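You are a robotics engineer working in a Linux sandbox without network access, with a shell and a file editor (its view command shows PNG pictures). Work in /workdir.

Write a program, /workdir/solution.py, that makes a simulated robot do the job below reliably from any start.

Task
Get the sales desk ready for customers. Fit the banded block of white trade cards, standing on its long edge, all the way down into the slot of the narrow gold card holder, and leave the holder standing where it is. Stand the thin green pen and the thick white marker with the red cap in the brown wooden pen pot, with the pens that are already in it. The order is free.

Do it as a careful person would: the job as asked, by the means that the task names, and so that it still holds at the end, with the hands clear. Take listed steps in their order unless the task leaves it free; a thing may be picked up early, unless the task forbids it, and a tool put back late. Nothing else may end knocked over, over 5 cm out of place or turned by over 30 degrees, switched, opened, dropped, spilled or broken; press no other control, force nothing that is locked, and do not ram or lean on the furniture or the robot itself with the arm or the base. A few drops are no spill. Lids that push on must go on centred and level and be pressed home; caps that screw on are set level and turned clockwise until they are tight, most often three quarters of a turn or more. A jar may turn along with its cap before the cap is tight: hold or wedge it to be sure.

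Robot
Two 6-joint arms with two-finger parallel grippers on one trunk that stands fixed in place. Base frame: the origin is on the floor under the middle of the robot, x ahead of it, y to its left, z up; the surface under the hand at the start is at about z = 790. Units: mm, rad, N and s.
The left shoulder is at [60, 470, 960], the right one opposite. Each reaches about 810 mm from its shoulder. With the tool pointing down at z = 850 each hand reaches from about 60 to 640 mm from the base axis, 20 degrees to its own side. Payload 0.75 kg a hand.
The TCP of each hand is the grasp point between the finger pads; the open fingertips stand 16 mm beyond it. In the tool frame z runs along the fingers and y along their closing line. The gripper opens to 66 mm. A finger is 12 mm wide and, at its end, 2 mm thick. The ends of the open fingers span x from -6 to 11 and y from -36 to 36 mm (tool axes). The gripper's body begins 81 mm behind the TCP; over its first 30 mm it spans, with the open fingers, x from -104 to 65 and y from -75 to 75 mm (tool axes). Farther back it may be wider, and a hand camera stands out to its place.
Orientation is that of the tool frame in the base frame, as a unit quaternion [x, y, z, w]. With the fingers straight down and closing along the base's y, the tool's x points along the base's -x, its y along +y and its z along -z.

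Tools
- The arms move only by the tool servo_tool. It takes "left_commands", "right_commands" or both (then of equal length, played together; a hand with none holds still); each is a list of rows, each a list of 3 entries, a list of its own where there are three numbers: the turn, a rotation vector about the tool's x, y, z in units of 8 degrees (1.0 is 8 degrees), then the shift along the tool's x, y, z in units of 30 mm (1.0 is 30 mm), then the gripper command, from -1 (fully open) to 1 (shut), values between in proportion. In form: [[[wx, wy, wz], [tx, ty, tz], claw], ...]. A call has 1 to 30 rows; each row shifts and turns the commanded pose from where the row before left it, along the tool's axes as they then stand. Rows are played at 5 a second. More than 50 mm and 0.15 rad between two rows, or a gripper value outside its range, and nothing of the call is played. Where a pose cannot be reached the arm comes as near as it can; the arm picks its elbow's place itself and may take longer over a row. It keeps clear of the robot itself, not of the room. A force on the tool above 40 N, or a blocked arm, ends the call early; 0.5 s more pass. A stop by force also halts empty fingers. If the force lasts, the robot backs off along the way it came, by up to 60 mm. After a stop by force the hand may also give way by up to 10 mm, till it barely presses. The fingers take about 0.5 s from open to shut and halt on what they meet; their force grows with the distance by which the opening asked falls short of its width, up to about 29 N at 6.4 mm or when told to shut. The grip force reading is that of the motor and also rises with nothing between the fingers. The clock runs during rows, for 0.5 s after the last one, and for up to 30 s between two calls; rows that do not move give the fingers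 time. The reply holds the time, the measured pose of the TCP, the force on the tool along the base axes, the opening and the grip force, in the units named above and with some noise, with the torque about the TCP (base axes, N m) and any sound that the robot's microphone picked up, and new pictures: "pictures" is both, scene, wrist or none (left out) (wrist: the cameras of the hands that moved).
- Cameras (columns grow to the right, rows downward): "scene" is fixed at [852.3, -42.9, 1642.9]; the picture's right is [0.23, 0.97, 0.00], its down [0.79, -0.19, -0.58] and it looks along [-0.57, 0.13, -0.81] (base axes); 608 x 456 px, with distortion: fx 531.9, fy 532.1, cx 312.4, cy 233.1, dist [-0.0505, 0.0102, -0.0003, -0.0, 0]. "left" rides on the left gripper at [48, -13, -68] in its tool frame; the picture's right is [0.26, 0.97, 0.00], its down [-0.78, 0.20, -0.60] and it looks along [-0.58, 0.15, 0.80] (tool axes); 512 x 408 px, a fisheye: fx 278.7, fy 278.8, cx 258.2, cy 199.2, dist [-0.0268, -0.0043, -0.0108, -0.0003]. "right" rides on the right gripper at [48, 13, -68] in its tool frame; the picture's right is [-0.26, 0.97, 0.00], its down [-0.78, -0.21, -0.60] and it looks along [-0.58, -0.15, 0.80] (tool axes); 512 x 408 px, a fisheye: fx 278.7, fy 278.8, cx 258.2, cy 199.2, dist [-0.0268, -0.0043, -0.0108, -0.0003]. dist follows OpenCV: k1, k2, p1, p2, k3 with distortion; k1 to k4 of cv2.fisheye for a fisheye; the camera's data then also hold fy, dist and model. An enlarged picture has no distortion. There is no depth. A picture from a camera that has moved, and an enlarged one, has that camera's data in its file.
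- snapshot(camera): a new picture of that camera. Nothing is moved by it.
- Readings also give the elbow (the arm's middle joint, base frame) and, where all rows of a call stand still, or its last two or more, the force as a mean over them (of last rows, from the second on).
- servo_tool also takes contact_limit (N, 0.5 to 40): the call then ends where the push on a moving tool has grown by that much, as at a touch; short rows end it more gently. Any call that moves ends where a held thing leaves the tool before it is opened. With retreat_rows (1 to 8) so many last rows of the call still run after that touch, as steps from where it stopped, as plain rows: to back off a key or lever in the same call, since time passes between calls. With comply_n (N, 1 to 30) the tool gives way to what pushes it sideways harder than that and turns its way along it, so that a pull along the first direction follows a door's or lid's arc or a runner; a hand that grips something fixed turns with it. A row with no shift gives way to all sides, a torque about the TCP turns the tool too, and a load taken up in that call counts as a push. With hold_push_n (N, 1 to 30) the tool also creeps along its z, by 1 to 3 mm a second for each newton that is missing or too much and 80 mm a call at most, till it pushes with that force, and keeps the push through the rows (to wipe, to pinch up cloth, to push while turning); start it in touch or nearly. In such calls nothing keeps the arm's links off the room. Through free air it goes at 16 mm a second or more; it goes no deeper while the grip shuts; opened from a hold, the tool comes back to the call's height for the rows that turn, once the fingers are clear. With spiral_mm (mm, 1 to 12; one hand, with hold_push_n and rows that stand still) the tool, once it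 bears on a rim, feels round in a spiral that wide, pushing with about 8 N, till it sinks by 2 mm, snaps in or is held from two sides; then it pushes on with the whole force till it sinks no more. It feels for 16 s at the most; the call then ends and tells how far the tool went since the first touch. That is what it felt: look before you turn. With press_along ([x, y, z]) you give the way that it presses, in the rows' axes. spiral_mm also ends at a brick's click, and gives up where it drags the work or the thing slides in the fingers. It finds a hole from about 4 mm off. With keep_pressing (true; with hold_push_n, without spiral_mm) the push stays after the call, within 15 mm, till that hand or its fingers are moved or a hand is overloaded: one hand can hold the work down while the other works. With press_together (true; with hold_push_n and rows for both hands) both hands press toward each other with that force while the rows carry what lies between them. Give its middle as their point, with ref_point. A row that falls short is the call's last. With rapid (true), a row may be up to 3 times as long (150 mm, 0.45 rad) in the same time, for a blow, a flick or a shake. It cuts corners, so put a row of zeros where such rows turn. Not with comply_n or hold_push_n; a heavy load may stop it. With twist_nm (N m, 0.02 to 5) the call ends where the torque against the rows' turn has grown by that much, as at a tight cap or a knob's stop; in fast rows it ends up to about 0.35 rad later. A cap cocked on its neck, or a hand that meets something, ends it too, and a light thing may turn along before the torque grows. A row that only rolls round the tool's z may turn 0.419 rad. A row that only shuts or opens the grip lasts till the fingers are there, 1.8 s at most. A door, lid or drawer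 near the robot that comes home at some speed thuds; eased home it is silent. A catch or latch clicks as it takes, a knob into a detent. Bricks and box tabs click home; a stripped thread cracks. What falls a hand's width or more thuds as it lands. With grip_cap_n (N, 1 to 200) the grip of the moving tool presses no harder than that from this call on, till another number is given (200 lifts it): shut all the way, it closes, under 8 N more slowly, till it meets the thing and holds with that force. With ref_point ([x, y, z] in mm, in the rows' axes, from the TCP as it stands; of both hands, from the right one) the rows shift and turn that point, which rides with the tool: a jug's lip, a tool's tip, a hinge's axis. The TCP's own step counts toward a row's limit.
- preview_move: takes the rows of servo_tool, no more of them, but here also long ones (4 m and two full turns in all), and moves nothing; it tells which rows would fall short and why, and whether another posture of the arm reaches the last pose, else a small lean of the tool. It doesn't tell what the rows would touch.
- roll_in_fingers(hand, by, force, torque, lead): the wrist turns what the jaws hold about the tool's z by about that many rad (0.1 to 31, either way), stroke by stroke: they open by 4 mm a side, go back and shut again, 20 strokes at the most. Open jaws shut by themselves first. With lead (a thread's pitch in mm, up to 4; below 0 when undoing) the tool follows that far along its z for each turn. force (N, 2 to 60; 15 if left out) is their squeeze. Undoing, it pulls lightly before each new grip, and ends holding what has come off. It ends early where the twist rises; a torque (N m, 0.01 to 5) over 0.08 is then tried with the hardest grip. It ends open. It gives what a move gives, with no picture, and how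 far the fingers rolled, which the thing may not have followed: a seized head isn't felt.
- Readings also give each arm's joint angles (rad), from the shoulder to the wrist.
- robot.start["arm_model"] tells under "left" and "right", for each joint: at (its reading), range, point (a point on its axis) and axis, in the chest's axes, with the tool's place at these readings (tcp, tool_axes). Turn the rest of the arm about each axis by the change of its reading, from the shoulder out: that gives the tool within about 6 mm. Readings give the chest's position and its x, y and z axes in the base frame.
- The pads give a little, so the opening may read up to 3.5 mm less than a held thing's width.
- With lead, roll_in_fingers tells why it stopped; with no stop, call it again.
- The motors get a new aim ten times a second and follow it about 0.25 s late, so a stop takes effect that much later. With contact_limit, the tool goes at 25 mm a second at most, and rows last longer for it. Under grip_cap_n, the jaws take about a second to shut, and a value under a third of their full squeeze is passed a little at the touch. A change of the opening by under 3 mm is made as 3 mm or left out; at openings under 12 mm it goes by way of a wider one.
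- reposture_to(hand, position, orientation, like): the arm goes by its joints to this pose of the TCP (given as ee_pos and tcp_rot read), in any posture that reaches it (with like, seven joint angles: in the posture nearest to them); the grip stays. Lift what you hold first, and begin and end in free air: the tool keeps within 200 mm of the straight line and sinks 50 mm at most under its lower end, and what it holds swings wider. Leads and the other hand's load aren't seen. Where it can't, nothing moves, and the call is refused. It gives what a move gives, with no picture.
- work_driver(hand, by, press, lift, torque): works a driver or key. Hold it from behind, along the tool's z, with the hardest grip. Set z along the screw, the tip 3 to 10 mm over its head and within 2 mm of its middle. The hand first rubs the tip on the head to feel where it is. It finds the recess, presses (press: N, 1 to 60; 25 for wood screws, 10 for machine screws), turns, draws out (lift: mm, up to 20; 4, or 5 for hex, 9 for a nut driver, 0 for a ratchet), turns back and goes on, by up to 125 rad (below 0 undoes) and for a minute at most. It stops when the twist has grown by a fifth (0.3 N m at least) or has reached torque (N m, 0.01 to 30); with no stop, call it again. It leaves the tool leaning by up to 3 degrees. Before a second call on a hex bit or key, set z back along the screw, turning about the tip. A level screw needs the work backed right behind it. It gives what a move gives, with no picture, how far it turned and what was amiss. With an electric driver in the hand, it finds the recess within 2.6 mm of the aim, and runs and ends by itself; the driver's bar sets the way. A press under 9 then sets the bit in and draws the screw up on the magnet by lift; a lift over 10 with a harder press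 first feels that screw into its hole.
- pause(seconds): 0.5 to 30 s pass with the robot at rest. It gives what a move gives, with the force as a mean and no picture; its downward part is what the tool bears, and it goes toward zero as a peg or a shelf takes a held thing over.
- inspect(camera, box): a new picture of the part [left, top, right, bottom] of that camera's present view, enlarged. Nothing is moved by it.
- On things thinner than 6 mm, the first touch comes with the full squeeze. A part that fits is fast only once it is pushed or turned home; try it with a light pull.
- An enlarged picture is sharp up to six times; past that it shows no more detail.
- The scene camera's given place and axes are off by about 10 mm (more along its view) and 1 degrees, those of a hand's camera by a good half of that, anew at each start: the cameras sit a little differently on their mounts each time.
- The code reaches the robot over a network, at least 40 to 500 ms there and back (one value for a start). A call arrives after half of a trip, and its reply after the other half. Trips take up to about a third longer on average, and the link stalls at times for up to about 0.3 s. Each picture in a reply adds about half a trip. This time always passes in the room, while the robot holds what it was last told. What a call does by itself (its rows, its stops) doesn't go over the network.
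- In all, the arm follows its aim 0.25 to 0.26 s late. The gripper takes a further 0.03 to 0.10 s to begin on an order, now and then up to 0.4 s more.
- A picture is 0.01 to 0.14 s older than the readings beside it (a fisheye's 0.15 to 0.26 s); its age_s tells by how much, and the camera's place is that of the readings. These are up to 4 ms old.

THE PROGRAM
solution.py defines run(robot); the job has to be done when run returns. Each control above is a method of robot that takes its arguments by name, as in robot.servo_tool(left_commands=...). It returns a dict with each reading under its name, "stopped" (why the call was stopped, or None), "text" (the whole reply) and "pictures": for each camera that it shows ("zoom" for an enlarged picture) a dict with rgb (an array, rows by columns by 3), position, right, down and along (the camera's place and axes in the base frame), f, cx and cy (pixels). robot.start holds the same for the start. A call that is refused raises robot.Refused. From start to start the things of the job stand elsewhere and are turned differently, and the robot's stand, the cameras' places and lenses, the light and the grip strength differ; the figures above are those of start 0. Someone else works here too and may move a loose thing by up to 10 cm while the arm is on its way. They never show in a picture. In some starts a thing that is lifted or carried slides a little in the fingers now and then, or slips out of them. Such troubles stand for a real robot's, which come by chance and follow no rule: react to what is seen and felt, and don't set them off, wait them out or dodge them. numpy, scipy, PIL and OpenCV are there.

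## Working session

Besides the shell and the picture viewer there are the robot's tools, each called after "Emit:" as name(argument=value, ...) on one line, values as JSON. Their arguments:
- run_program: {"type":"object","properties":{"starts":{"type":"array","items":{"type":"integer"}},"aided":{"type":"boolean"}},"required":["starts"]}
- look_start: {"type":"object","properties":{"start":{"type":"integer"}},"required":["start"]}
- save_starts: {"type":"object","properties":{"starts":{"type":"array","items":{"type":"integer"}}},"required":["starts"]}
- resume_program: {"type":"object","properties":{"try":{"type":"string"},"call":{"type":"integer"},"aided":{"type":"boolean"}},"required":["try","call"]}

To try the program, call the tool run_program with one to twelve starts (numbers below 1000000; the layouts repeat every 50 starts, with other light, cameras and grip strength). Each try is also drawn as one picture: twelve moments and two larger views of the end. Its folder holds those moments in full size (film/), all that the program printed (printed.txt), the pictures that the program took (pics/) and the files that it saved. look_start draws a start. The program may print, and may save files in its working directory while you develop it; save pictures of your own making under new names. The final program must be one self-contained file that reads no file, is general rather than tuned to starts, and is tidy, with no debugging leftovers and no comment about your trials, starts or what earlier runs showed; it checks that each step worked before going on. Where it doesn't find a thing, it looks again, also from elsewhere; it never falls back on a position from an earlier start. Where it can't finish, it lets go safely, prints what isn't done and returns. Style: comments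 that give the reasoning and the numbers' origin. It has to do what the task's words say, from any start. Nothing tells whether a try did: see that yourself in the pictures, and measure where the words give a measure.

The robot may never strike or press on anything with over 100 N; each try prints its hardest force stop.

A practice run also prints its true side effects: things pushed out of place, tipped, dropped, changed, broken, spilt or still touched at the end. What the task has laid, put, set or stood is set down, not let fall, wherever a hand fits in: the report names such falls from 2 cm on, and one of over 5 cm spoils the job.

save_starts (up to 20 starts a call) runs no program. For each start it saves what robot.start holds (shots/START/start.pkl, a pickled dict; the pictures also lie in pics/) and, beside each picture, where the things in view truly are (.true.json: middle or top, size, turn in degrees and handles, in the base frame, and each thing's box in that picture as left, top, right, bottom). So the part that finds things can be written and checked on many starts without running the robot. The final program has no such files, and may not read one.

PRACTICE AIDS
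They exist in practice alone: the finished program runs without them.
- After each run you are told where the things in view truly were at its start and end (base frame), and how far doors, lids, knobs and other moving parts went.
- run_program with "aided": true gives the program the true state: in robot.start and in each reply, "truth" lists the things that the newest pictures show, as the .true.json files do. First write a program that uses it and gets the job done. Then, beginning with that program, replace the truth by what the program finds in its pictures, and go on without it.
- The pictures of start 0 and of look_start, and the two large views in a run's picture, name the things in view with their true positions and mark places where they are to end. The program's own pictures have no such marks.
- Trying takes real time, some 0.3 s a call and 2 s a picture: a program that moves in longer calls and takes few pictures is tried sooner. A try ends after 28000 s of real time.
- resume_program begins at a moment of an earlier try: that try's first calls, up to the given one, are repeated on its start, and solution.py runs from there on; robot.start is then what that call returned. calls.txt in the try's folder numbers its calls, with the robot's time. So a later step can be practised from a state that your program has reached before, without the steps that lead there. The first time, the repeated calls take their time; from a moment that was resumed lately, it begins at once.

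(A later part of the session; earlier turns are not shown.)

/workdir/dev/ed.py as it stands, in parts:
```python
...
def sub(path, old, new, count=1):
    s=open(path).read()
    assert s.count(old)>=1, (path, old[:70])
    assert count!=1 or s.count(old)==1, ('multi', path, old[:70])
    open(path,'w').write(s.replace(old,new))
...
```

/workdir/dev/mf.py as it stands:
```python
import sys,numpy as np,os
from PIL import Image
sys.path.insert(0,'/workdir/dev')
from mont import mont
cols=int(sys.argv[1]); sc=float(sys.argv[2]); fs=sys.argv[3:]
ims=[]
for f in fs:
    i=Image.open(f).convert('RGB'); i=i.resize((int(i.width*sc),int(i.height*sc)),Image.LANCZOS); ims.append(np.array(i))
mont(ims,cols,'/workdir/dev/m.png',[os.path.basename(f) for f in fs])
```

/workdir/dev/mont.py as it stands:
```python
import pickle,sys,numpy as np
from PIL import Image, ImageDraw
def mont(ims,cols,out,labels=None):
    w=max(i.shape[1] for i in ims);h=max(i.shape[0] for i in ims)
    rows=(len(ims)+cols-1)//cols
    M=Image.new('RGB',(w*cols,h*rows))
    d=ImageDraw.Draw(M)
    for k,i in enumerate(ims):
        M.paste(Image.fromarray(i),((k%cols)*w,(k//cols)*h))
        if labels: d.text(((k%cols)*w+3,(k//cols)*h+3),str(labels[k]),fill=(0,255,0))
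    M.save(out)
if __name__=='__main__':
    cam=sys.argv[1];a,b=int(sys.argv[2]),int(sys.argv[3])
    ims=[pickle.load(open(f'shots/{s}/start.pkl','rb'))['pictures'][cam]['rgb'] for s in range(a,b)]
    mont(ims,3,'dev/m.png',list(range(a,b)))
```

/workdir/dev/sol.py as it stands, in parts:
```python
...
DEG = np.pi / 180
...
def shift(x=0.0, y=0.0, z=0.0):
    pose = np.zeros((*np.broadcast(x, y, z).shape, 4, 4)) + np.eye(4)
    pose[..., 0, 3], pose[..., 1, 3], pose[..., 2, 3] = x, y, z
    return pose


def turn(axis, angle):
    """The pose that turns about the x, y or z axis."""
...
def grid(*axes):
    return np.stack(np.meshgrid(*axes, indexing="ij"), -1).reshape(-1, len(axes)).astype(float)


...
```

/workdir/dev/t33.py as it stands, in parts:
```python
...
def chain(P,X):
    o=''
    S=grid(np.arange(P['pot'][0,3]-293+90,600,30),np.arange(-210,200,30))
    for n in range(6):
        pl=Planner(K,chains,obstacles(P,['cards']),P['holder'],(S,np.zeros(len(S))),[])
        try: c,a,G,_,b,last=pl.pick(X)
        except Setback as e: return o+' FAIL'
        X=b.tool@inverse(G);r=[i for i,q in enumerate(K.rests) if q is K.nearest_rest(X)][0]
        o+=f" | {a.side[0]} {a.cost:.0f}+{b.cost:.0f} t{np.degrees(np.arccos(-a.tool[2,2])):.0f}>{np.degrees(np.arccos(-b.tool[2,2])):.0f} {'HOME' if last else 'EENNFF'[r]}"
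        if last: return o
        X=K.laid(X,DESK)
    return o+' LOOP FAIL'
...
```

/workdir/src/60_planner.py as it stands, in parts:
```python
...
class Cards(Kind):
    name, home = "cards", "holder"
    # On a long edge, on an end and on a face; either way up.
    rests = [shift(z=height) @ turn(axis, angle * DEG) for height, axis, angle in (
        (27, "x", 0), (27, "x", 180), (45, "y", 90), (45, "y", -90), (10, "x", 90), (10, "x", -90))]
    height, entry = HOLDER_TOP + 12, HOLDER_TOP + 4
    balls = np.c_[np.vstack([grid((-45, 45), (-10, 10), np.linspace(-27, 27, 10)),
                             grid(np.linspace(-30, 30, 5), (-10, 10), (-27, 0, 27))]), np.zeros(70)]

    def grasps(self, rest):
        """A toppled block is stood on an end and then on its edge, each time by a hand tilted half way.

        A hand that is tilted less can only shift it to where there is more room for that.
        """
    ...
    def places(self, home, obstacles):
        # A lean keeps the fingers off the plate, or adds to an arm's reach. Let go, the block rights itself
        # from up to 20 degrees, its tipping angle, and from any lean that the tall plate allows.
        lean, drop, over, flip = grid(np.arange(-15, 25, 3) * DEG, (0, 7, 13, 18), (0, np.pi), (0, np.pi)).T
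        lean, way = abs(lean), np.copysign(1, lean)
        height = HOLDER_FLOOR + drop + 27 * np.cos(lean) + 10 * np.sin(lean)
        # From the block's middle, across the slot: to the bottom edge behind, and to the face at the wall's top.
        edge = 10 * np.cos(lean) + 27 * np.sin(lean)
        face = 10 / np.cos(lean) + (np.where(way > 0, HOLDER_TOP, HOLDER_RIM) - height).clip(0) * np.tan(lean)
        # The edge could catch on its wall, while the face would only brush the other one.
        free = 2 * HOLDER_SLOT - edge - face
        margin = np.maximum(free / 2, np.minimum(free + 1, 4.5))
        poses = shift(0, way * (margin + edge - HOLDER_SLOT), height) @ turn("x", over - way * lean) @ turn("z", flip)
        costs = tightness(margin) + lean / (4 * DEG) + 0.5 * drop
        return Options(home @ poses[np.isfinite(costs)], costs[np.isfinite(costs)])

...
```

Emit:
run_program(starts=[22,23,24,25,15,3], aided=true)

```text
start 22: the program ran to its end; ended at 781 s after 436 calls; force stops 0; side effects: card pack tipped; picture: runs/014_start22/film.png
truly, at the start (base frame, mm): banded trade cards middle [496.0, -130.0, 817.0], turned 100.0 degrees; card holder middle [401.0, -67.0, 817.0], turned 26.0 degrees; pen middle [392.0, 124.0, 795.0], turned 80.0 degrees; marker pen middle [409.0, -203.0, 799.0], turned 92.0 degrees; pen middle [588.0, 240.0, 871.0], turned -157.0 degrees; pen middle [602.0, 274.0, 871.0], turned 113.0 degrees; pen middle [623.0, 226.0, 871.0], turned -67.0 degrees; pen pot middle [613.0, 250.0, 847.0], turned 90.0 degrees; pen middle [637.0, 260.0, 871.0], turned 23.0 degrees
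truly, at the end (base frame, mm): banded trade cards middle [392.0, -64.0, 820.0], turned 26.0 degrees; card holder middle [399.0, -68.0, 817.0], turned 25.0 degrees; pen middle [587.0, 260.0, 867.0], turned -19.0 degrees; pen pot top [612.0, 250.0, 796.0], turned 90.0 degrees; marker pen middle [622.0, 270.0, 863.0], turned -81.0 degrees; pen middle [588.0, 240.0, 871.0], turned -157.0 degrees; pen middle [602.0, 274.0, 871.0], turned 113.0 degrees; pen middle [623.0, 226.0, 871.0], turned -67.0 degrees; pen pot middle [612.0, 250.0, 847.0], turned 90.0 degrees; pen middle [637.0, 260.0, 871.0], turned 23.0 degrees; desk keyboard tray middle [487.0, -481.0, 662.0], slid to 0.0 (shut 0.0, open 240.0)
truly, parts that move: desk keyboard tray slides from 0 (shut) to 240 (open) mm: 0 at the start, 0 to 0 on the way, 0 at the end; desk cash drawer slides from 0 (shut) to 304 (open) mm: 0 at the start, 0 to 0 on the way, 0 at the end; monitor power switch turns from -7 (shut) to 7 (open) degrees: -7 at the start, -7 to -7 on the way, -7 at the end
Setback: the right arm was stopped: stopped in row 8 (right hand): the held thing left the tool; the commanded pose is now the measured one.
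Setback: test drop.
Setback: the right hand is held up on its way down.
Setback: the right hand is held up on its way down.
The cards: seen in the holder.
The marker: seen in the pot.
The pen: seen in the pot.

start 23: the program ran to its end; ended at 597 s after 364 calls; force stops 0; side effects: card pack tipped; picture: runs/014_start23/film.png
truly, at the start (base frame, mm): banded trade cards middle [408.0, -68.0, 817.0], turned -142.0 degrees; card holder middle [340.0, 29.0, 817.0], turned 174.0 degrees; pen middle [411.0, 140.0, 795.0], turned 6.0 degrees; marker pen middle [489.0, -322.0, 799.0], turned -120.0 degrees; pen middle [538.0, 290.0, 871.0], turned -157.0 degrees; pen middle [573.0, 276.0, 871.0], turned -67.0 degrees; pen middle [552.0, 324.0, 871.0], turned 113.0 degrees; monitor middle [680.0, -150.0, 995.0], turned -90.0 degrees; pen pot middle [562.0, 300.0, 847.0], turned 90.0 degrees; pen middle [586.0, 310.0, 871.0], turned 23.0 degrees
truly, at the end (base frame, mm): banded trade cards middle [341.0, 22.0, 820.0], turned -6.0 degrees; card holder middle [340.0, 29.0, 817.0], turned 174.0 degrees; pen middle [551.0, 272.0, 867.0], turned 77.0 degrees; pen pot top [562.0, 300.0, 796.0], turned 90.0 degrees; marker pen middle [572.0, 320.0, 863.0], turned -26.0 degrees; pen middle [538.0, 290.0, 871.0], turned -157.0 degrees; pen middle [552.0, 324.0, 871.0], turned 113.0 degrees; pen middle [573.0, 276.0, 871.0], turned -67.0 degrees; pen pot middle [562.0, 300.0, 847.0], turned 90.0 degrees; pen middle [587.0, 309.0, 871.0], turned 24.0 degrees; desk keyboard tray middle [437.0, -431.0, 662.0], slid to 0.0 (shut 0.0, open 240.0); monitor power switch middle [625.0, -230.0, 807.0], turned to -7.0 degrees (shut -7.0, open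 7.0)
truly, parts that move: desk keyboard tray slides from 0 (shut) to 240 (open) mm: 0 at the start, 0 to 0 on the way, 0 at the end; monitor power switch turns from -7 (shut) to 7 (open) degrees: -7 at the start, -7 to -7 on the way, -7 at the end; desk cash drawer slides from 0 (shut) to 304 (open) mm: 0 at the start, 0 to 0 on the way, 0 at the end; side cabinet top drawer slides from 0 (shut) to 360 (open) mm: 0 at the start, 0 to 0 on the way, 0 at the end
Setback: test drop.
Setback: the left arm was stopped: stopped in row 8 (left hand): the held thing left the tool; the commanded pose is now the measured one.
The cards: seen in the holder.
The marker: seen in the pot.
The pen: seen in the pot.

start 24: the program ran to its end; ended at 558 s after 339 calls; force stops 0; side effects: card pack tipped; picture: runs/014_start24/film.png
truly, at the start (base frame, mm): banded trade cards middle [430.0, -202.0, 817.0], turned -100.0 degrees; card holder middle [368.0, 50.0, 817.0], turned -127.0 degrees; pen middle [487.0, 142.0, 795.0], turned -173.0 degrees; marker pen middle [343.0, -272.0, 799.0], turned -71.0 degrees; monitor middle [680.0, -200.0, 995.0], turned -90.0 degrees; pen middle [538.0, 240.0, 871.0], turned -157.0 degrees; desk cash drawer middle [415.0, -22.0, 651.0], slid to 0.0 (shut 0.0, open 304.0); pen middle [573.0, 226.0, 871.0], turned -67.0 degrees; pen middle [552.0, 274.0, 871.0], turned 113.0 degrees; monitor power switch middle [625.0, -280.0, 807.0], turned to -7.0 degrees (shut -7.0, open 7.0); pen pot middle [563.0, 250.0, 847.0], turned 90.0 degrees; pen middle [587.0, 260.0, 871.0], turned 23.0 degrees
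truly, at the end (base frame, mm): banded trade cards middle [368.0, 48.0, 820.0], turned 53.0 degrees; card holder middle [368.0, 50.0, 817.0], turned -127.0 degrees; pen middle [550.0, 223.0, 867.0], turned -119.0 degrees; pen pot top [563.0, 250.0, 796.0], turned 90.0 degrees; marker pen middle [572.0, 270.0, 863.0], turned -19.0 degrees; pen middle [538.0, 240.0, 871.0], turned -157.0 degrees; pen middle [552.0, 274.0, 871.0], turned 113.0 degrees; pen middle [573.0, 226.0, 871.0], turned -67.0 degrees; pen pot middle [563.0, 250.0, 847.0], turned 90.0 degrees; pen middle [587.0, 258.0, 871.0], turned 24.0 degrees; monitor power switch middle [625.0, -280.0, 807.0], turned to -7.0 degrees (shut -7.0, open 7.0); monitor middle [680.0, -200.0, 995.0], turned -90.0 degrees
truly, parts that move: desk cash drawer slides from 0 (shut) to 304 (open) mm: 0 at the start, 0 to 0 on the way, 0 at the end; monitor power switch turns from -7 (shut) to 7 (open) degrees: -7 at the start, -7 to -7 on the way, -7 at the end; desk keyboard tray slides from 0 (shut) to 240 (open) mm: 0 at the start, 0 to 0 on the way, 0 at the end
Setback: test drop.
The cards: seen in the holder.
The marker: seen in the pot.
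The pen: seen in the pot.

start 25: the program ran to its end; ended at 543 s after 323 calls; force stops 0; side effects: card pack tipped; picture: runs/014_start25/film.png
truly, at the start (base frame, mm): banded trade cards middle [377.0, -252.0, 817.0], turned 77.0 degrees; card holder middle [389.0, 14.0, 817.0], turned -7.0 degrees; pen middle [353.0, 125.0, 795.0], turned 19.0 degrees; pen pot top [563.0, 200.0, 796.0], turned 90.0 degrees; marker pen middle [463.0, -349.0, 799.0], turned -171.0 degrees; pen middle [538.0, 190.0, 871.0], turned -157.0 degrees; pen middle [552.0, 224.0, 871.0], turned 113.0 degrees; pen middle [573.0, 176.0, 871.0], turned -67.0 degrees; monitor middle [680.0, -250.0, 995.0], turned -90.0 degrees; pen pot middle [563.0, 200.0, 847.0], turned 90.0 degrees; pen middle [587.0, 210.0, 871.0], turned 23.0 degrees; monitor power switch middle [625.0, -330.0, 807.0], turned to -7.0 degrees (shut -7.0, open 7.0); desk cash drawer middle [415.0, -72.0, 651.0], slid to 0.0 (shut 0.0, open 304.0)
truly, at the end (base frame, mm): banded trade cards middle [389.0, 21.0, 820.0], turned 173.0 degrees; card holder middle [389.0, 14.0, 817.0], turned -7.0 degrees; pen middle [589.0, 188.0, 866.0], turned 163.0 degrees; pen pot top [563.0, 201.0, 796.0], turned 89.0 degrees; marker pen middle [554.0, 181.0, 863.0], turned -31.0 degrees; pen middle [552.0, 225.0, 871.0], turned 112.0 degrees; pen middle [540.0, 180.0, 871.0], turned -141.0 degrees; pen middle [580.0, 206.0, 867.0], turned 46.0 degrees; pen pot middle [563.0, 201.0, 847.0], turned 89.0 degrees; pen middle [572.0, 176.0, 871.0], turned -68.0 degrees; monitor power switch middle [625.0, -330.0, 807.0], turned to -7.0 degrees (shut -7.0, open 7.0); monitor middle [680.0, -250.0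, 995.0], turned -90.0 degrees; flask cap middle [680.0, 570.0, 1028.0], turned 90.0 degrees
truly, parts that move: monitor power switch turns from -7 (shut) to 7 (open) degrees: -7 at the start, -7 to -7 on the way, -7 at the end; desk cash drawer slides from 0 (shut) to 304 (open) mm: 0 at the start, 0 to 0 on the way, 0 at the end; desk keyboard tray slides from 0 (shut) to 240 (open) mm: 0 at the start, 0 to 0 on the way, 0 at the end
Setback: test drop.
The cards: seen in the holder.
The marker: seen in the pot.
The pen: seen in the pot.

start 15: the program ran to its end; ended at 534 s after 310 calls; force stops 0; side effects: none; picture: runs/014_start15/film.png
truly, at the start (base frame, mm): banded trade cards middle [512.0, -170.0, 817.0], turned 145.0 degrees; card holder middle [548.0, 136.0, 817.0], turned -173.0 degrees; pen middle [384.0, 204.0, 795.0], turned -153.0 degrees; marker pen middle [437.0, -331.0, 799.0], turned 137.0 degrees; pen middle [588.0, 240.0, 871.0], turned -157.0 degrees; pen middle [602.0, 274.0, 871.0], turned 113.0 degrees; pen middle [623.0, 226.0, 871.0], turned -67.0 degrees; pen pot middle [613.0, 250.0, 847.0], turned 90.0 degrees; pen middle [637.0, 260.0, 871.0], turned 23.0 degrees; monitor middle [730.0, -200.0, 995.0], turned -90.0 degrees; desk cash drawer middle [465.0, -22.0, 651.0], slid to 0.0 (shut 0.0, open 304.0); monitor power switch middle [675.0, -280.0, 807.0], turned to -7.0 degrees (shut -7.0, open 7.0)
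truly, at the end (base frame, mm): banded trade cards middle [548.0, 129.0, 820.0], turned 7.0 degrees; card holder middle [548.0, 136.0, 817.0], turned -173.0 degrees; pen middle [587.0, 262.0, 866.0], turned -33.0 degrees; marker pen middle [619.0, 266.0, 863.0], turned 178.0 degrees; pen middle [588.0, 240.0, 871.0], turned -157.0 degrees; pen middle [602.0, 273.0, 871.0], turned 111.0 degrees; pen pot middle [613.0, 250.0, 847.0], turned 90.0 degrees; pen middle [623.0, 226.0, 871.0], turned -67.0 degrees; pen middle [638.0, 259.0, 871.0], turned 27.0 degrees
truly, parts that move: desk cash drawer slides from 0 (shut) to 304 (open) mm: 0 at the start, 0 to 0 on the way, 0 at the end; monitor power switch turns from -7 (shut) to 7 (open) degrees: -7 at the start, -7 to -7 on the way, -7 at the end; desk keyboard tray slides from 0 (shut) to 240 (open) mm: 0 at the start, 0 to 0 on the way, 0 at the end
Setback: the left arm was stopped: stopped in row 8 (left hand): the held thing left the tool; the commanded pose is now the measured one.
The cards: seen in the holder.
The marker: seen in the pot.
The pen: seen in the pot.

start 3: the program ran to its end; ended at 351 s after 250 calls; force stops 0; side effects: none; picture: runs/014_start3/film.png
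truly, at the start (base frame, mm): banded trade cards middle [397.0, -23.0, 817.0], turned 116.0 degrees; card holder middle [559.0, 80.0, 817.0], turned 46.0 degrees; pen middle [440.0, 158.0, 795.0], turned -1.0 degrees; marker pen middle [513.0, -191.0, 799.0], turned 149.0 degrees; pen middle [588.0, 240.0, 871.0], turned -157.0 degrees; pen middle [602.0, 274.0, 871.0], turned 113.0 degrees; pen middle [623.0, 226.0, 871.0], turned -67.0 degrees; pen pot middle [613.0, 250.0, 847.0], turned 90.0 degrees; pen middle [637.0, 260.0, 871.0], turned 23.0 degrees
truly, at the end (base frame, mm): banded trade cards middle [554.0, 83.0, 820.0], turned 48.0 degrees; card holder middle [559.0, 80.0, 817.0], turned 46.0 degrees; pen middle [587.0, 263.0, 867.0], turned -29.0 degrees; pen pot top [613.0, 250.0, 796.0], turned 90.0 degrees; marker pen middle [623.0, 269.0, 863.0], turned -28.0 degrees; pen middle [588.0, 240.0, 871.0], turned -157.0 degrees; pen middle [602.0, 274.0, 871.0], turned 113.0 degrees; pen pot middle [613.0, 250.0, 847.0], turned 90.0 degrees; pen middle [623.0, 226.0, 871.0], turned -67.0 degrees; pen middle [638.0, 257.0, 871.0], turned 25.0 degrees
truly, parts that move: desk cash drawer slides from 0 (shut) to 304 (open) mm: 0 at the start, 0 to 0 on the way, 0 at the end; monitor power switch turns from -7 (shut) to 7 (open) degrees: -7 at the start, -7 to -7 on the way, -7 at the end; desk keyboard tray slides from 0 (shut) to 240 (open) mm: 0 at the start, 0 to 0 on the way, 0 at the end
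The cards: seen in the holder.
The marker: seen in the pot.
The pen: seen in the pot.
```

```bash
cd /workdir; for s in 22 23 24 25 3; do f=$(grep "cards/\(scene\|left\|right\) True" runs/014_start$s/dev.txt | tail -1 | grep -o "#[0-9]*" | tr -d '#'); g=$(grep "holder/scene True" runs/014_start$s/dev.txt | tail -1 | grep -o "#[0-9]*" | tr -d '#'); printf "runs/014_start$s/ov/%03d.jpg runs/014_start$s/ov/%03d.jpg " $f $g; done > /tmp/fl.txt; python3 dev/mf.py 4 0.6 $(cat /tmp/fl.txt); grep -v "hidden\|#[0-9]* \|off \[" runs/014_start22/dev.txt | cut -c1-200 | sed -n 5,60p
```

```text
[36 55s] MONITOR [ 710. -205.] [-22.5 -14.1]
[54 99s] MONITOR [ 720. -205.] [-10.9  -7.8]
[54 99s] PREPARED spots 115 
[59 99s] PLAN cards 6.3 r 0.0 p[ 495. -131.  845.] tilt0 hd-13 q[ -0.  82. 118.] | HOME r 6.3 p[405. -69. 849.] tilt9 hd116 q[ 9. 76. 19.]
[65 118s] grip right 40 -> 40.0
[67 121s] lowered right [-1.2  0.8 -0.6] 0.5deg F [1.7, 0.2, 5.1] misses 1.2/-1 1.4/-1
[69 124s] grip right 0 -> 19.2
[70 126s] STOPPED servo_tool stopped in row 8 (right hand): the held thing left the tool; the commanded pose is now the measured one
[70] PRINT Setback: the right arm was stopped: stopped in row 8 (right hand): the held thing left the tool; the commanded pose is now the measured one.
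[72 130s] grip right 22 -> 22.0
[83 143s] PLAN cards 6.3 r 0.0 p[ 494. -130.  845.] tilt0 hd179 q[  0.  82. 118.] | HOME r 6.3 p[405. -69. 849.] tilt9 hd116 q[ 9. 76. 19.]
[89 163s] grip right 40 -> 39.6
[91 166s] lowered right [-0.   1.1 -1.5] 0.0deg F [3.9, 3.0, 5.8] misses 1.4/-1 1.1/-1
[93 168s] grip right 0 -> 19.2
[96] PRINT Setback: test drop.
[106 181s] hunt failed marker scene
[106 181s] hunt failed marker scene
[117 197s] hunt failed cards scene
[122 197s] hunt failed cards left
[127 197s] hunt failed cards right
[131 197s] hunt failed cards scene
[135 197s] hunt failed cards left
[139 197s] hunt failed cards right
[144 279s] PLAN cards 18.3 r 0.4 p[ 429. -231.  808.] tilt45 hd97 q[57. 56. 59.] | relay r 17.9 p[503. -86. 869.] tilt45 hd-30 q[-46.  78.  95.]
[149 303s] PLAN cards 18.3 r 0.4 p[ 422. -202.  808.] tilt45 hd97 q[59. 54. 61.] | relay r 17.9 p[503. -86. 869.] tilt45 hd-30 q[-46.  78.  95.]
[158] PRINT Setback: the right hand is held up on its way down.
[165 328s] PLAN cards 18.3 r 0.4 p[ 417. -192.  812.] tilt45 hd99 q[  59.   54. -118.] | relay r 17.9 p[500. -84. 865.] tilt45 hd-30 q[-46.  78. -84.]
[174] PRINT Setback: the right hand is held up on its way down.
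[181 358s] PLAN cards 19.8 r 1.8 p[ 416. -178.  813.] tilt35 hd99 q[  45.   50. -103.] | relay r 18.0 p[ 513. -132.  851.] tilt55 hd105 q[59. 73. 73.]
[189 379s] lowered right [1.7 0.4 2.3] 0.5deg F [-8.7, -4.8, 6.7] misses 0.5/-1 52.3/-13 0.7/-0 0.5/-1 1.3/0 4.8/8 5.3/6 5.3/-7 0.4/-2 0.6/1 5.3/5 3.8/6 4.0/-5 0.8/-0 0.9/-0 0.9/4 1.8/2
[191 382s] grip right 0 -> 52.8
[198 394s] ONWARD False r 17.9 p[539. -47. 854.] tilt49 hd86 q[52. 52. 95.]
[207 409s] lowered right [0.4 0.3 0.6] 0.3deg F [2.2, -0.8, 5.8] misses 2.8/-4 0.8/-1 1.0/-2 1.6/1 0.6/1
[211 416s] LET GO cards False
[216 416s] PLAN cards 10.6 r 0.2 p[515. -29. 868.] tilt35 hd0 q[ -31.   62. -118.] | HOME r 10.4 p[373. -89. 847.] tilt56 hd36 q[ 63. -20. -31.]
[223 437s] grip right 40 -> 40.0
[226 442s] lowered right [ 0.9 -0.7 -1.2] 0.4deg F [4.2, 5.2, 4.3] misses 1.1/2 2.0/1 0.9/1 1.2/1 1.1/-1
[228 444s] grip right 0 -> 19.2
[238 461s] lowered right [-1.   0.3 -0.3] 0.3deg F [-4.0, -2.8, 3.7] misses 1.6/-1 1.1/-0
[247 472s] lowered right [1.2 0.3 2.6] 0.7deg F [-2.7, -5.4, 9.4] misses 0.6/1 0.7/-0 1.2/2 1.5/3 1.3/3
[249 474s] grip right 27 -> 27.2
[251 478s] LET GO cards [-3.7 -3.6 33.8]
[260 484s] VOTE seated 46.0 [-4.  7. 30.] raised 28.0
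[260 484s] IS_HOME cards True [-4.  7. 30.]
[274 511s] POTPENS 21-27 108-117 156-159 204-204 225-225 237-240 246-249 291-297 doubt 1.4693107604980469
[278 517s] PLAN marker 17.1 r 0.8 p[ 358. -153.  807.] tilt15 hd-66 q[-14.  68. -55.] | relay r 16.4 p[510. -90. 806.] tilt15 hd90 q[ 13.  68. 122.]
[282 531s] grip right 37 -> 36.8
[284 535s] lowered right [-0.2 -0.6 -1.6] 0.2deg F [2.1, 3.2, 4.9] misses 1.6/-2 1.9/-1 0.9/-1 0.7/-2
[286 537s] grip right 0 -> 18.4
[297 558s] lowered right [-1.3 -0.4 -1.3] 0.2deg F [5.0, 2.8, 7.0] misses 1.1/-1 1.9/-1 1.0/-1 0.6/1 1.4/-1
[299 560s] grip right 37 -> 37.2
[301 565s] LET GO marker False
[306 566s] POTPENS 21-27 108-117 156-159 204-204 225-228 237-240 246-249 291-297 doubt 1.468886375427246
[306 566s] PLAN marker 9.3 l 2.0 p[509.  34. 803.] tilt45 hd-90 q[51. 50. 94.] | HOME l 7.3 p[616. 281. 943.] tilt45 hd-23 q[ 6. 48. -3.]
[314 593s] grip left 37 -> 36.8
[319 600s] lowered left [ 0.1 -0.4  0.5] 0.2deg F [-7.9, 5.1, 4.7] misses 1.9/-1 0.6/-1 1.7/-4 0.9/-3 1.5/-0 1.6/3 0.5/1
```

View /workdir/dev/m.png

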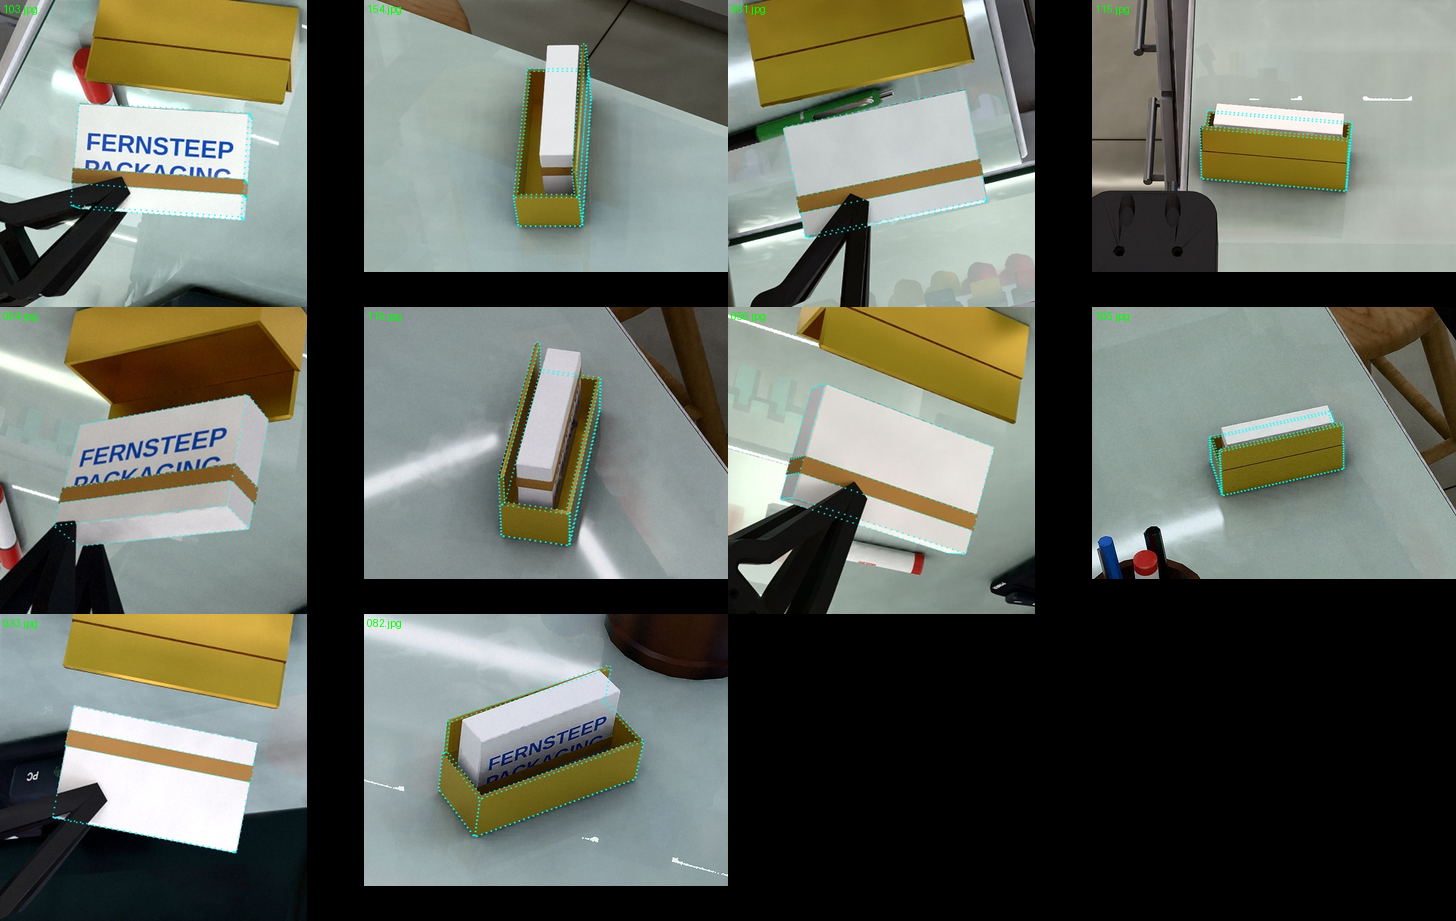

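```bash
cd /workdir && python3 - <<'E'
import sys;sys.path.insert(0,'dev')
from ed import *
P='src/60_planner.py'
sub(P,'''    # On a long edge, on an end and on a face; either way up.
    rests = [shift(z=height) @ turn(axis, angle * DEG) for height, axis, angle in (
        (27, "x", 0), (27, "x", 180), (45, "y", 90), (45, "y", -90), (10, "x", 90), (10, "x", -90))]
''','''    # On its long edge with the band low and the print upright; on either end; upside down; on either face.
    rests = [shift(z=height) @ turn(axis, angle * DEG) for height, axis, angle in (
        (27, "x", 0), (45, "y", 90), (45, "y", -90), (27, "x", 180), (10, "x", 90), (10, "x", -90))]
''')
sub(P,"lean, drop, over, flip = grid(np.arange(-15, 25, 3) * DEG, (0, 7, 13, 18), (0, np.pi), (0, np.pi)).T",
      "lean, drop, flip = grid(np.arange(-15, 25, 3) * DEG, (0, 7, 13, 18), (0, np.pi)).T")
sub(P,'turn("x", over - way * lean)','turn("x", -way * lean)')
sub('dev/t33.py',"'EENNFF'","'ENNUFF'")
E
bash dev/build.sh; export OMP_NUM_THREADS=1; cd dev; (timeout 280 python3 t33.py 0 30 > /tmp/a.txt & (timeout 140 python3 t33.py 1 12 3; timeout 140 python3 t33.py 2 12 1) > /tmp/b.txt; wait); wc -l /tmp/a.txt; grep "FAIL\| F " /tmp/a.txt; head -4 /tmp/a.txt; cat /tmp/b.txt
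```

```text
31 /tmp/a.txt
12 [581. -32.]  | r 15+67 t16>15 F | r 1+15 t35>55 N | r 0+8 t55>38 HOME 2s
9 [574. 103.]  | l 8+68 t18>15 F | l 1+15 t35>55 N | l 0+8 t55>38 HOME 1s
9 [560. 135.]  FAIL 0s
 | l 32+15 t45>45 N | l 0+8 t55>38 HOME
25 [ 403. -177.]  | r 0+15 t35>55 N | r 0+8 t55>38 HOME 1s
16 [406.  21.]  | l 0+15 t35>55 N | l 0+8 t55>38 HOME 2s
28 [396. -59.]  | r 0+17 t35>55 N | r 0+9 t45>47 HOME 1s
15 [508. -20.]  | r 2+15 t40>50 N | l 0+8 t55>38 HOME 1s
0 [421. -34.]  | l 2+16 t40>50 N | l 0+8 t55>38 HOME 1s
27 [ 432. -199.]  | r 2+15 t40>50 N | r 0+8 t55>38 HOME 1s
6 [406. -50.]  | r 2+15 t40>50 N | r 0+8 t55>38 HOME 1s
27 [ 431. -134.]  | r 4+15 t60>30 N | l 0+8 t55>38 HOME 1s
8 [541.  29.]  | r 26+15 t44>50 N | r 0+8 t55>38 HOME 1s
21 [557. -26.]  | l 2+20 t40>50 N | l 2+8 t45>47 HOME 1s
15 [531. -22.]  | r 2+15 t40>50 N | l 0+8 t55>38 HOME 1s
15 [512.  96.]  | r 2+15 t40>50 N | l 0+8 t55>38 HOME 1s
14 [498.  45.]  | l 9+70 t11>10 U | r 2+15 t40>50 N | r 0+8 t55>38 HOME 1s
2 [ 504. -134.]  | r 2+16 t40>50 N | r 0+8 t45>47 HOME 1s
12 [478. -72.]  | l 2+15 t40>50 N | r 0+8 t55>38 HOME 1s
25 [ 366. -258.]  | r 1+8 t55>38 HOME 0s
19 [ 368. -106.]  | r 1+8 t55>38 HOME 0s
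11 [524. -99.]  | r 9+31 t40>55 E | r 3+20 t20>29 HOME 3s
11 [544. -61.]  | r 0+30 t55>35 E | r 3+20 t20>29 HOME 3s
17 [447. -47.]  | l 0+16 t35>35 N | l 0+8 t55>38 HOME 1s
20 [456. -14.]  | l 1+8 t55>37 HOME 0s
17 [480. -28.]  | l 0+16 t35>35 N | l 0+8 t55>38 HOME 0s
15 [507. -20.]  | r 0+14 t35>55 E | l 0+7 t10>16 HOME 1s
18 [ 566. -164.]  | r 0+15 t15>15 N | r 0+8 t55>38 HOME 0s
13 [566.  49.]  | l 0+13 t35>55 HOME 0s
11 [ 519. -112.]  | r 0+31 t35>55 E | r 3+20 t20>29 HOME 3s
4 [413. -79.]  | r 0+8 t55>38 HOME 0s
```

```bash
cd /workdir && for s in 23 24 25; do echo == $s; grep -v "hidden\|#[0-9]* \|off \[\|MONITOR\|POTPENS\|grip " runs/014_start$s/dev.txt | cut -c1-170 | sed -n 3,34p; done; grep -v "hidden" runs/014_start22/dev.txt | cut -c1-170 | grep -A28 "^\[140 "
```

```text
== 23
[49 90s] PREPARED spots 102 
[53 90s] PLAN cards 10.5 r 4.3 p[394. -78. 850.] tilt30 hd38 q[-14.  31.  24.] | HOME r 6.3 p[320.  40. 853.] tilt31 hd-20 q[-31.  90.  77.]
[62 107s] lowered right [-1.3  1.3 -0.2] 0.1deg F [0.7, 2.8, 6.8] misses 1.8/0 1.1/1 1.9/-0
[67] PRINT Setback: test drop.
[81 129s] hunt failed cards scene
[86 129s] hunt failed cards left
[91 129s] hunt failed cards right
[92 129s] PLAN cards 20.0 r 3.0 p[371. -65. 813.] tilt35 hd38 q[-33.  19.  46.] | relay r 17.0 p[ 407. -120.  863.] tilt55 hd-0 q[-75.  49. -64.]
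[100 194s] lowered right [ 0.1 -0.6  0.3] 0.2deg F [1.0, 1.9, 5.3] misses 2.3/-3 1.4/-0 0.8/-1 0.6/0
[112 214s] lowered right [-0.2 -0.2 -0.2] 0.2deg F [-0.1, 3.3, 5.6] misses 1.9/-3 0.4/-0 0.8/-0 0.4/-0
[116 220s] LET GO cards False
[120 221s] PLAN cards 9.6 l 0.4 p[419. -93. 857.] tilt55 hd-90 q[60. 39. 99.] | HOME l 9.2 p[363.  40. 848.] tilt38 hd-165 q[  33.  107. -142.]
[131 246s] lowered left [-0.4  0.2 -0.8] 0.3deg F [3.1, -2.0, 5.4] misses 0.8/1 1.0/-1 1.1/-5 1.2/-1 1.9/-4 0.6/-1
[144 267s] lowered left [-1.4  0.5 -4.6] 0.7deg F [-23.3, 22.5, -3.3] misses 0.6/-3 1.0/3 1.5/-5
[151 274s] lowered left [ 0.9 -1.   0.9] 0.4deg F [4.7, -4.2, 4.4] misses 0.8/3 0.6/-1 1.4/1
[155 280s] LET GO cards [-1.7 -2.5 32.1]
[164 287s] VOTE seated 41.0 [ 0.  7. 30.] raised 2.0
[164 287s] IS_HOME cards True [-0.  7. 30.]
[175 305s] PLAN marker 14.9 r 0.0 p[ 498. -314.  807.] tilt0 hd-121 q[ -0.  63. -40.] | relay r 14.9 p[480. -87. 806.] tilt0 hd180 q[  0.  81. -48.]
[184 328s] lowered right [-0.   0.4  1. ] 0.3deg F [2.5, 1.5, 4.8] misses 0.5/0 1.0/-1 0.4/-1 0.9/-1 0.6/1
[195 343s] lowered right [1.  0.4 0.9] 0.4deg F [-2.6, -2.9, 6.1] misses 0.6/-1 0.6/-0 1.0/0 1.1/1
[199 349s] LET GO marker False
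[202 350s] PLAN marker 7.6 l 2.4 p[481. -26. 803.] tilt45 hd-90 q[ 48.  46. 103.] | HOME l 5.2 p[564. 330. 942.] tilt45 hd-23 q[ 11.  44. -11.]
[213 376s] lowered left [-0.1 -0.   0.3] 0.3deg F [-3.4, 2.3, 5.2] misses 0.5/-2 1.5/0 0.6/-3 0.6/-2 0.6/-0 0.5/0
[227 396s] lowered left [-0.7 -0.1 -0.3] 0.2deg F [1.7, -1.4, 7.1] misses 1.2/-2 1.7/-0 1.8/1 0.8/1 0.7/-0
[238 409s] lowered left [-0.6  0.5 -0.5] 0.2deg F [2.4, -0.6, 7.3] misses 0.7/-1 0.4/2 0.5/-1 1.2/1 1.4/0 2.1/0 0.7/-1
[242 415s] LET GO marker [ 9.8 23.1 86.3]
[249 421s] IS_HOME marker True [ 9.8 23.1 73.5]
[264 454s] hunt failed pen scene
[266 454s] PLAN pen 4.2 l 2.7 p[355. 139. 808.] tilt30 hd7 q[-40.  45.  95.] | HOME l 1.6 p[540. 261. 924.] tilt65 hd60 q[-65. 104. -88.]
[273 467s] PLAN pen 4.2 l 2.6 p[433. 185. 809.] tilt30 hd9 q[-39.  41.  84.] | HOME l 1.6 p[540. 261. 924.] tilt65 hd60 q[-65. 104. -88.]
[280 479s] lowered left [ 0.1 -0.4  0.8] 0.2deg F [0.7, -2.4, 7.8] misses 1.3/0 1.3/0 1.5/1 0.9/1 0.4/1
== 24
[49 83s] PLAN cards 7.6 r 0.5 p[ 435. -191.  845.] tilt20 hd-99 q[-12.  90. 144.] | HOME r 7.1 p[355.  45. 849.] tilt23 hd23 q[-17.  63.  16.]
[57 103s] lowered right [ 0.5 -0.2 -0.8] 0.2deg F [0.3, 0.9, 5.2] misses 0.8/0 0.9/-0 0.6/-1
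[62] PRINT Setback: test drop.
[76 127s] hunt failed cards scene
[81 127s] hunt failed cards left
[86 127s] hunt failed cards right
[87 127s] PLAN cards 15.5 r 0.1 p[ 392. -165.  813.] tilt35 hd-97 q[-18. 101. 149.] | relay r 15.3 p[ 417. -198.  863.] tilt55 hd-75 q[-42. 106. -49.]
[96 194s] lowered right [ 0.5  1.  -0.5] 0.2deg F [2.8, 3.5, 4.2] misses 0.9/-1 0.6/-1 1.3/-3 1.1/-0
[107 215s] lowered right [ 0.6 -0.5 -0.3] 0.2deg F [-0.7, 1.0, 5.9] misses 1.7/-1 0.6/1 0.8/1 0.5/-0 0.8/-0
[111 221s] LET GO cards False
[116 222s] PLAN cards 8.1 r 0.4 p[ 394. -218.  857.] tilt55 hd16 q[ 68. -29. 136.] | HOME r 7.7 p[347.  39. 848.] tilt37 hd33 q[-33.  40.  30.]
[126 246s] lowered right [-0.2 -0.2  0.2] 0.3deg F [0.8, 1.8, 7.1] misses 0.7/-1 0.9/-0 1.0/3 0.6/1 0.5/0
[137 261s] ONWARD False r 14.5 p[ 427. -113.  857.] tilt5 hd-137 q[ 0. 84. -1.]
[142 275s] ONWARD True r 4.4 p[347.  24. 863.] tilt3 hd-20 q[-3. 95.  8.]
[151 286s] lowered right [0.5 0.6 0.8] 0.2deg F [19.4, 33.2, 3.5] misses 1.9/-3 1.1/3 0.8/1
[160 295s] lowered right [-0.  -0.1  0.7] 0.1deg F [4.4, 8.7, 7.7] misses 0.4/3 1.3/4 1.5/-0 0.6/-0 0.3/1
[164 301s] LET GO cards [ 0.1 -0.5 31.2]
[173 308s] VOTE seated 50.0 [ 0.   3.5 30. ] raised 25.0
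[173 308s] IS_HOME cards True [ 0.   3.5 30. ]
[183 324s] PLAN marker 15.9 r 0.0 p[ 328. -215.  807.] tilt0 hd109 q[  0.  52. -65.] | relay r 15.9 p[ 408. -138.  806.] tilt0 hd-135 q[ -0.  64. -91.]
[192 344s] lowered right [ 0.1 -1.2 -0.1] 0.3deg F [0.0, -0.1, 5.1] misses 0.6/-0 0.8/-1 0.4/0 0.3/0 1.2/-0
[200 351s] ONWARD False r 16.0 p[ 407. -137.  807.] tilt11 hd-45 q[-12.  65. -82.]
[208 366s] lowered right [1.  0.9 0.8] 0.2deg F [1.0, 3.0, 7.2] misses 1.2/-1 1.5/-1 1.0/0 1.4/1
[212 372s] LET GO marker False
[217 372s] PLAN marker 8.4 l 3.0 p[ 405. -132.  803.] tilt45 hd-46 q[ -26.   29. -144.] | HOME l 5.3 p[575. 278. 942.] tilt45 hd-18 q[-3. 46.  9.]
[228 398s] lowered left [-0.6  0.2 -0.5] 0.3deg F [-1.1, 2.9, 5.7] misses 1.1/-2 0.7/0 0.9/-2 1.9/-4 0.6/-0
[243 421s] lowered left [-0.3 -1.2 -0.9] 0.4deg F [3.8, -2.2, 7.3] misses 1.0/-1 1.8/-2 0.8/1 0.7/-1 1.3/-1
[253 432s] lowered left [ 0.4  0.5 -0.7] 0.4deg F [3.6, -2.8, 4.7] misses 0.6/1 0.5/-1 0.2/0 1.0/2 1.6/-1 0.9/-1
[257 438s] LET GO marker [12.  22.5 86.4]
[264 444s] IS_HOME marker True [12.  22.5 73.5]
[275 464s] PLAN pen 12.8 l 10.2 p[439. 133. 808.] tilt31 hd8 q[-38.  46.  84.] | HOME l 2.6 p[544. 211. 921.] tilt65 hd46 q[-65.  93. -91.]
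[283 482s] lowered left [ 0.3 -0.3  0.4] 0.2deg F [1.7, -3.7, 8.0] misses 0.6/2 1.4/-1 0.9/-0 0.4/0
== 25
[46 81s] PLAN cards 6.3 r 0.0 p[ 377. -250.  845.] tilt0 hd-46 q[ -0.  60. -42.] | HOME r 6.3 p[384.   9. 849.] tilt9 hd82 q[   4.   78. -119.]
[53 98s] lowered right [-0.5  0.  -0.5] 0.3deg F [-0.8, -1.3, 5.9] misses 0.6/0 0.9/-0 0.5/-1
[58] PRINT Setback: test drop.
[71 118s] hunt failed cards scene
[76 118s] hunt failed cards left
[81 118s] hunt failed cards right
[82 118s] PLAN cards 15.5 r 0.1 p[ 344. -207.  809.] tilt35 hd-102 q[-15.  92. -23.] | relay r 15.4 p[ 418. -201.  868.] tilt55 hd-75 q[-42. 106. 131.]
[91 178s] lowered right [-0.6 -1.1 -0.5] 0.7deg F [-3.3, -2.2, 4.7] misses 0.5/-1 0.5/-1 1.1/-1 1.0/-0 1.4/-1
[103 199s] lowered right [0.1 0.7 2.9] 0.3deg F [4.1, 9.3, 11.3] misses 1.3/-1 0.6/-1 0.5/1 0.7/3 0.7/3
[107 206s] LET GO cards False
[112 207s] PLAN cards 8.1 r 0.4 p[ 393. -214.  857.] tilt55 hd15 q[ 70. -30. 135.] | HOME r 7.7 p[366.   8. 848.] tilt38 hd13 q[-39.  51.  99.]
[122 229s] lowered right [-0.2 -0.1 -0.1] 0.5deg F [0.8, 1.8, 6.1] misses 1.6/-4 0.8/-1 2.4/1 0.9/1 0.9/-0
[138 253s] lowered right [0.  0.2 0.1] 0.1deg F [-6.9, -17.4, 0.0] misses 1.1/-2 0.8/-3 0.9/-3 0.6/-0 0.9/2 0.3/0
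[145 260s] lowered right [0.7 0.7 0.3] 0.4deg F [1.1, 5.9, 7.6] misses 1.3/1 2.2/1 1.0/0
[149 267s] LET GO cards [ 0.5 -2.8 31.8]
[158 275s] VOTE seated 42.0 [ 0.   3.5 30. ] raised 5.0
[158 275s] IS_HOME cards True [ 0.   3.5 30. ]
[168 294s] PLAN marker 14.7 r 0.1 p[ 472. -348.  807.] tilt0 hd-172 q[ 0. 58.  8.] | relay r 14.6 p[ 448. -178.  806.] tilt0 hd-135 q[ -0.  65. -98.]
[177 317s] lowered right [-0.1 -0.9 -0.1] 0.4deg F [2.1, -0.6, 8.4] misses 1.0/0 0.8/1 1.4/1 1.0/1 0.9/-0
[190 337s] lowered right [0.8 1.  2.3] 0.4deg F [-3.9, -3.2, 6.8] misses 0.7/-2 0.8/-0 0.6/1 0.4/-0 1.0/2 1.3/2
[194 343s] LET GO marker False
[199 344s] PLAN marker 7.7 l 3.6 p[ 404. -134.  803.] tilt45 hd-45 q[ -28.   30. -142.] | HOME l 4.1 p[547. 178. 942.] tilt45 hd-21 q[-12.  47.  12.]
[210 372s] lowered left [ 0.6 -0.4  1. ] 0.4deg F [-6.7, 17.0, 7.2] misses 0.6/-3 0.5/-1 0.9/-2 0.7/0 0.9/1
[225 395s] lowered left [-0.2 -0.8 -0.3] 0.4deg F [2.4, -1.9, 6.5] misses 0.9/-2 0.9/-1 0.9/0 0.4/2 0.8/-0
[235 408s] lowered left [-1.  -0.7 -0.5] 0.4deg F [2.0, -1.8, 6.6] misses 1.7/-1 0.6/-0 0.7/2 0.7/0 1.0/-1 1.3/-0
[239 414s] LET GO marker [-11.  -23.7  86.6]
[246 420s] IS_HOME marker True [-11.  -23.7  73.5]
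[257 439s] PLAN pen 14.8 l 1.0 p[303. 112. 808.] tilt15 hd19 q[-18.  55.  91.] | HOME l 13.8 p[582. 196. 923.] tilt71 hd-46 q[-100.  -25.  -86.]
[266 460s] lowered left [ 0.6 -0.8  0.6] 0.1deg F [1.7, -2.7, 6.5] misses 0.9/1 0.7/0 1.1/-0 1.4/-0 1.0/1
[281 484s] lowered left [ 0.7 -0.2  0.2] 0.4deg F [1.4, -2.5, 4.9] misses 1.6/-1 1.2/1 0.4/-2 0.5/-0 0.7/0
[291 497s] lowered left [-0.5 -1.2 -0.3] 0.2deg F [2.8, -0.6, 5.5] misses 1.1/-1 1.2/-1 1.0/-1 0.7/0 0.7/-0 1.3/-0
[295 503s] LET GO pen [ 25.1 -13.6  80.9]
```

```bash
cd /workdir && cat dev/build.sh && wc -l src/*.py && ls runs | tail -20
```

```text
#!/bin/bash
cd /workdir
cat src/[0-9]*.py > dev/sol.py
if [ "$1" = dev ]; then cat dev/sol.py src/dev_tail.py ${2:+src/$2} > solution.py; elif [ "$1" = final ]; then cp dev/sol.py solution.py; fi
python3 -m py_compile dev/sol.py
   212 src/10_geometry.py
   153 src/20_shapes.py
   241 src/30_vision.py
   102 src/40_survey.py
   233 src/50_rig.py
   370 src/60_planner.py
   286 src/70_scout.py
   415 src/80_job.py
   104 src/dev_tail.py
    28 src/x_carve.py
    19 src/x_drop.py
    29 src/x_ident.py
    16 src/x_tip.py
  2208 total
011_start14
011_start20
012_start10
012_start11
012_start16
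012_start27
012_start29
012_start3
013_start12
013_start13
013_start15
013_start17
013_start18
013_start19
014_start15
014_start22
014_start23
014_start24
014_start25
014_start3
```

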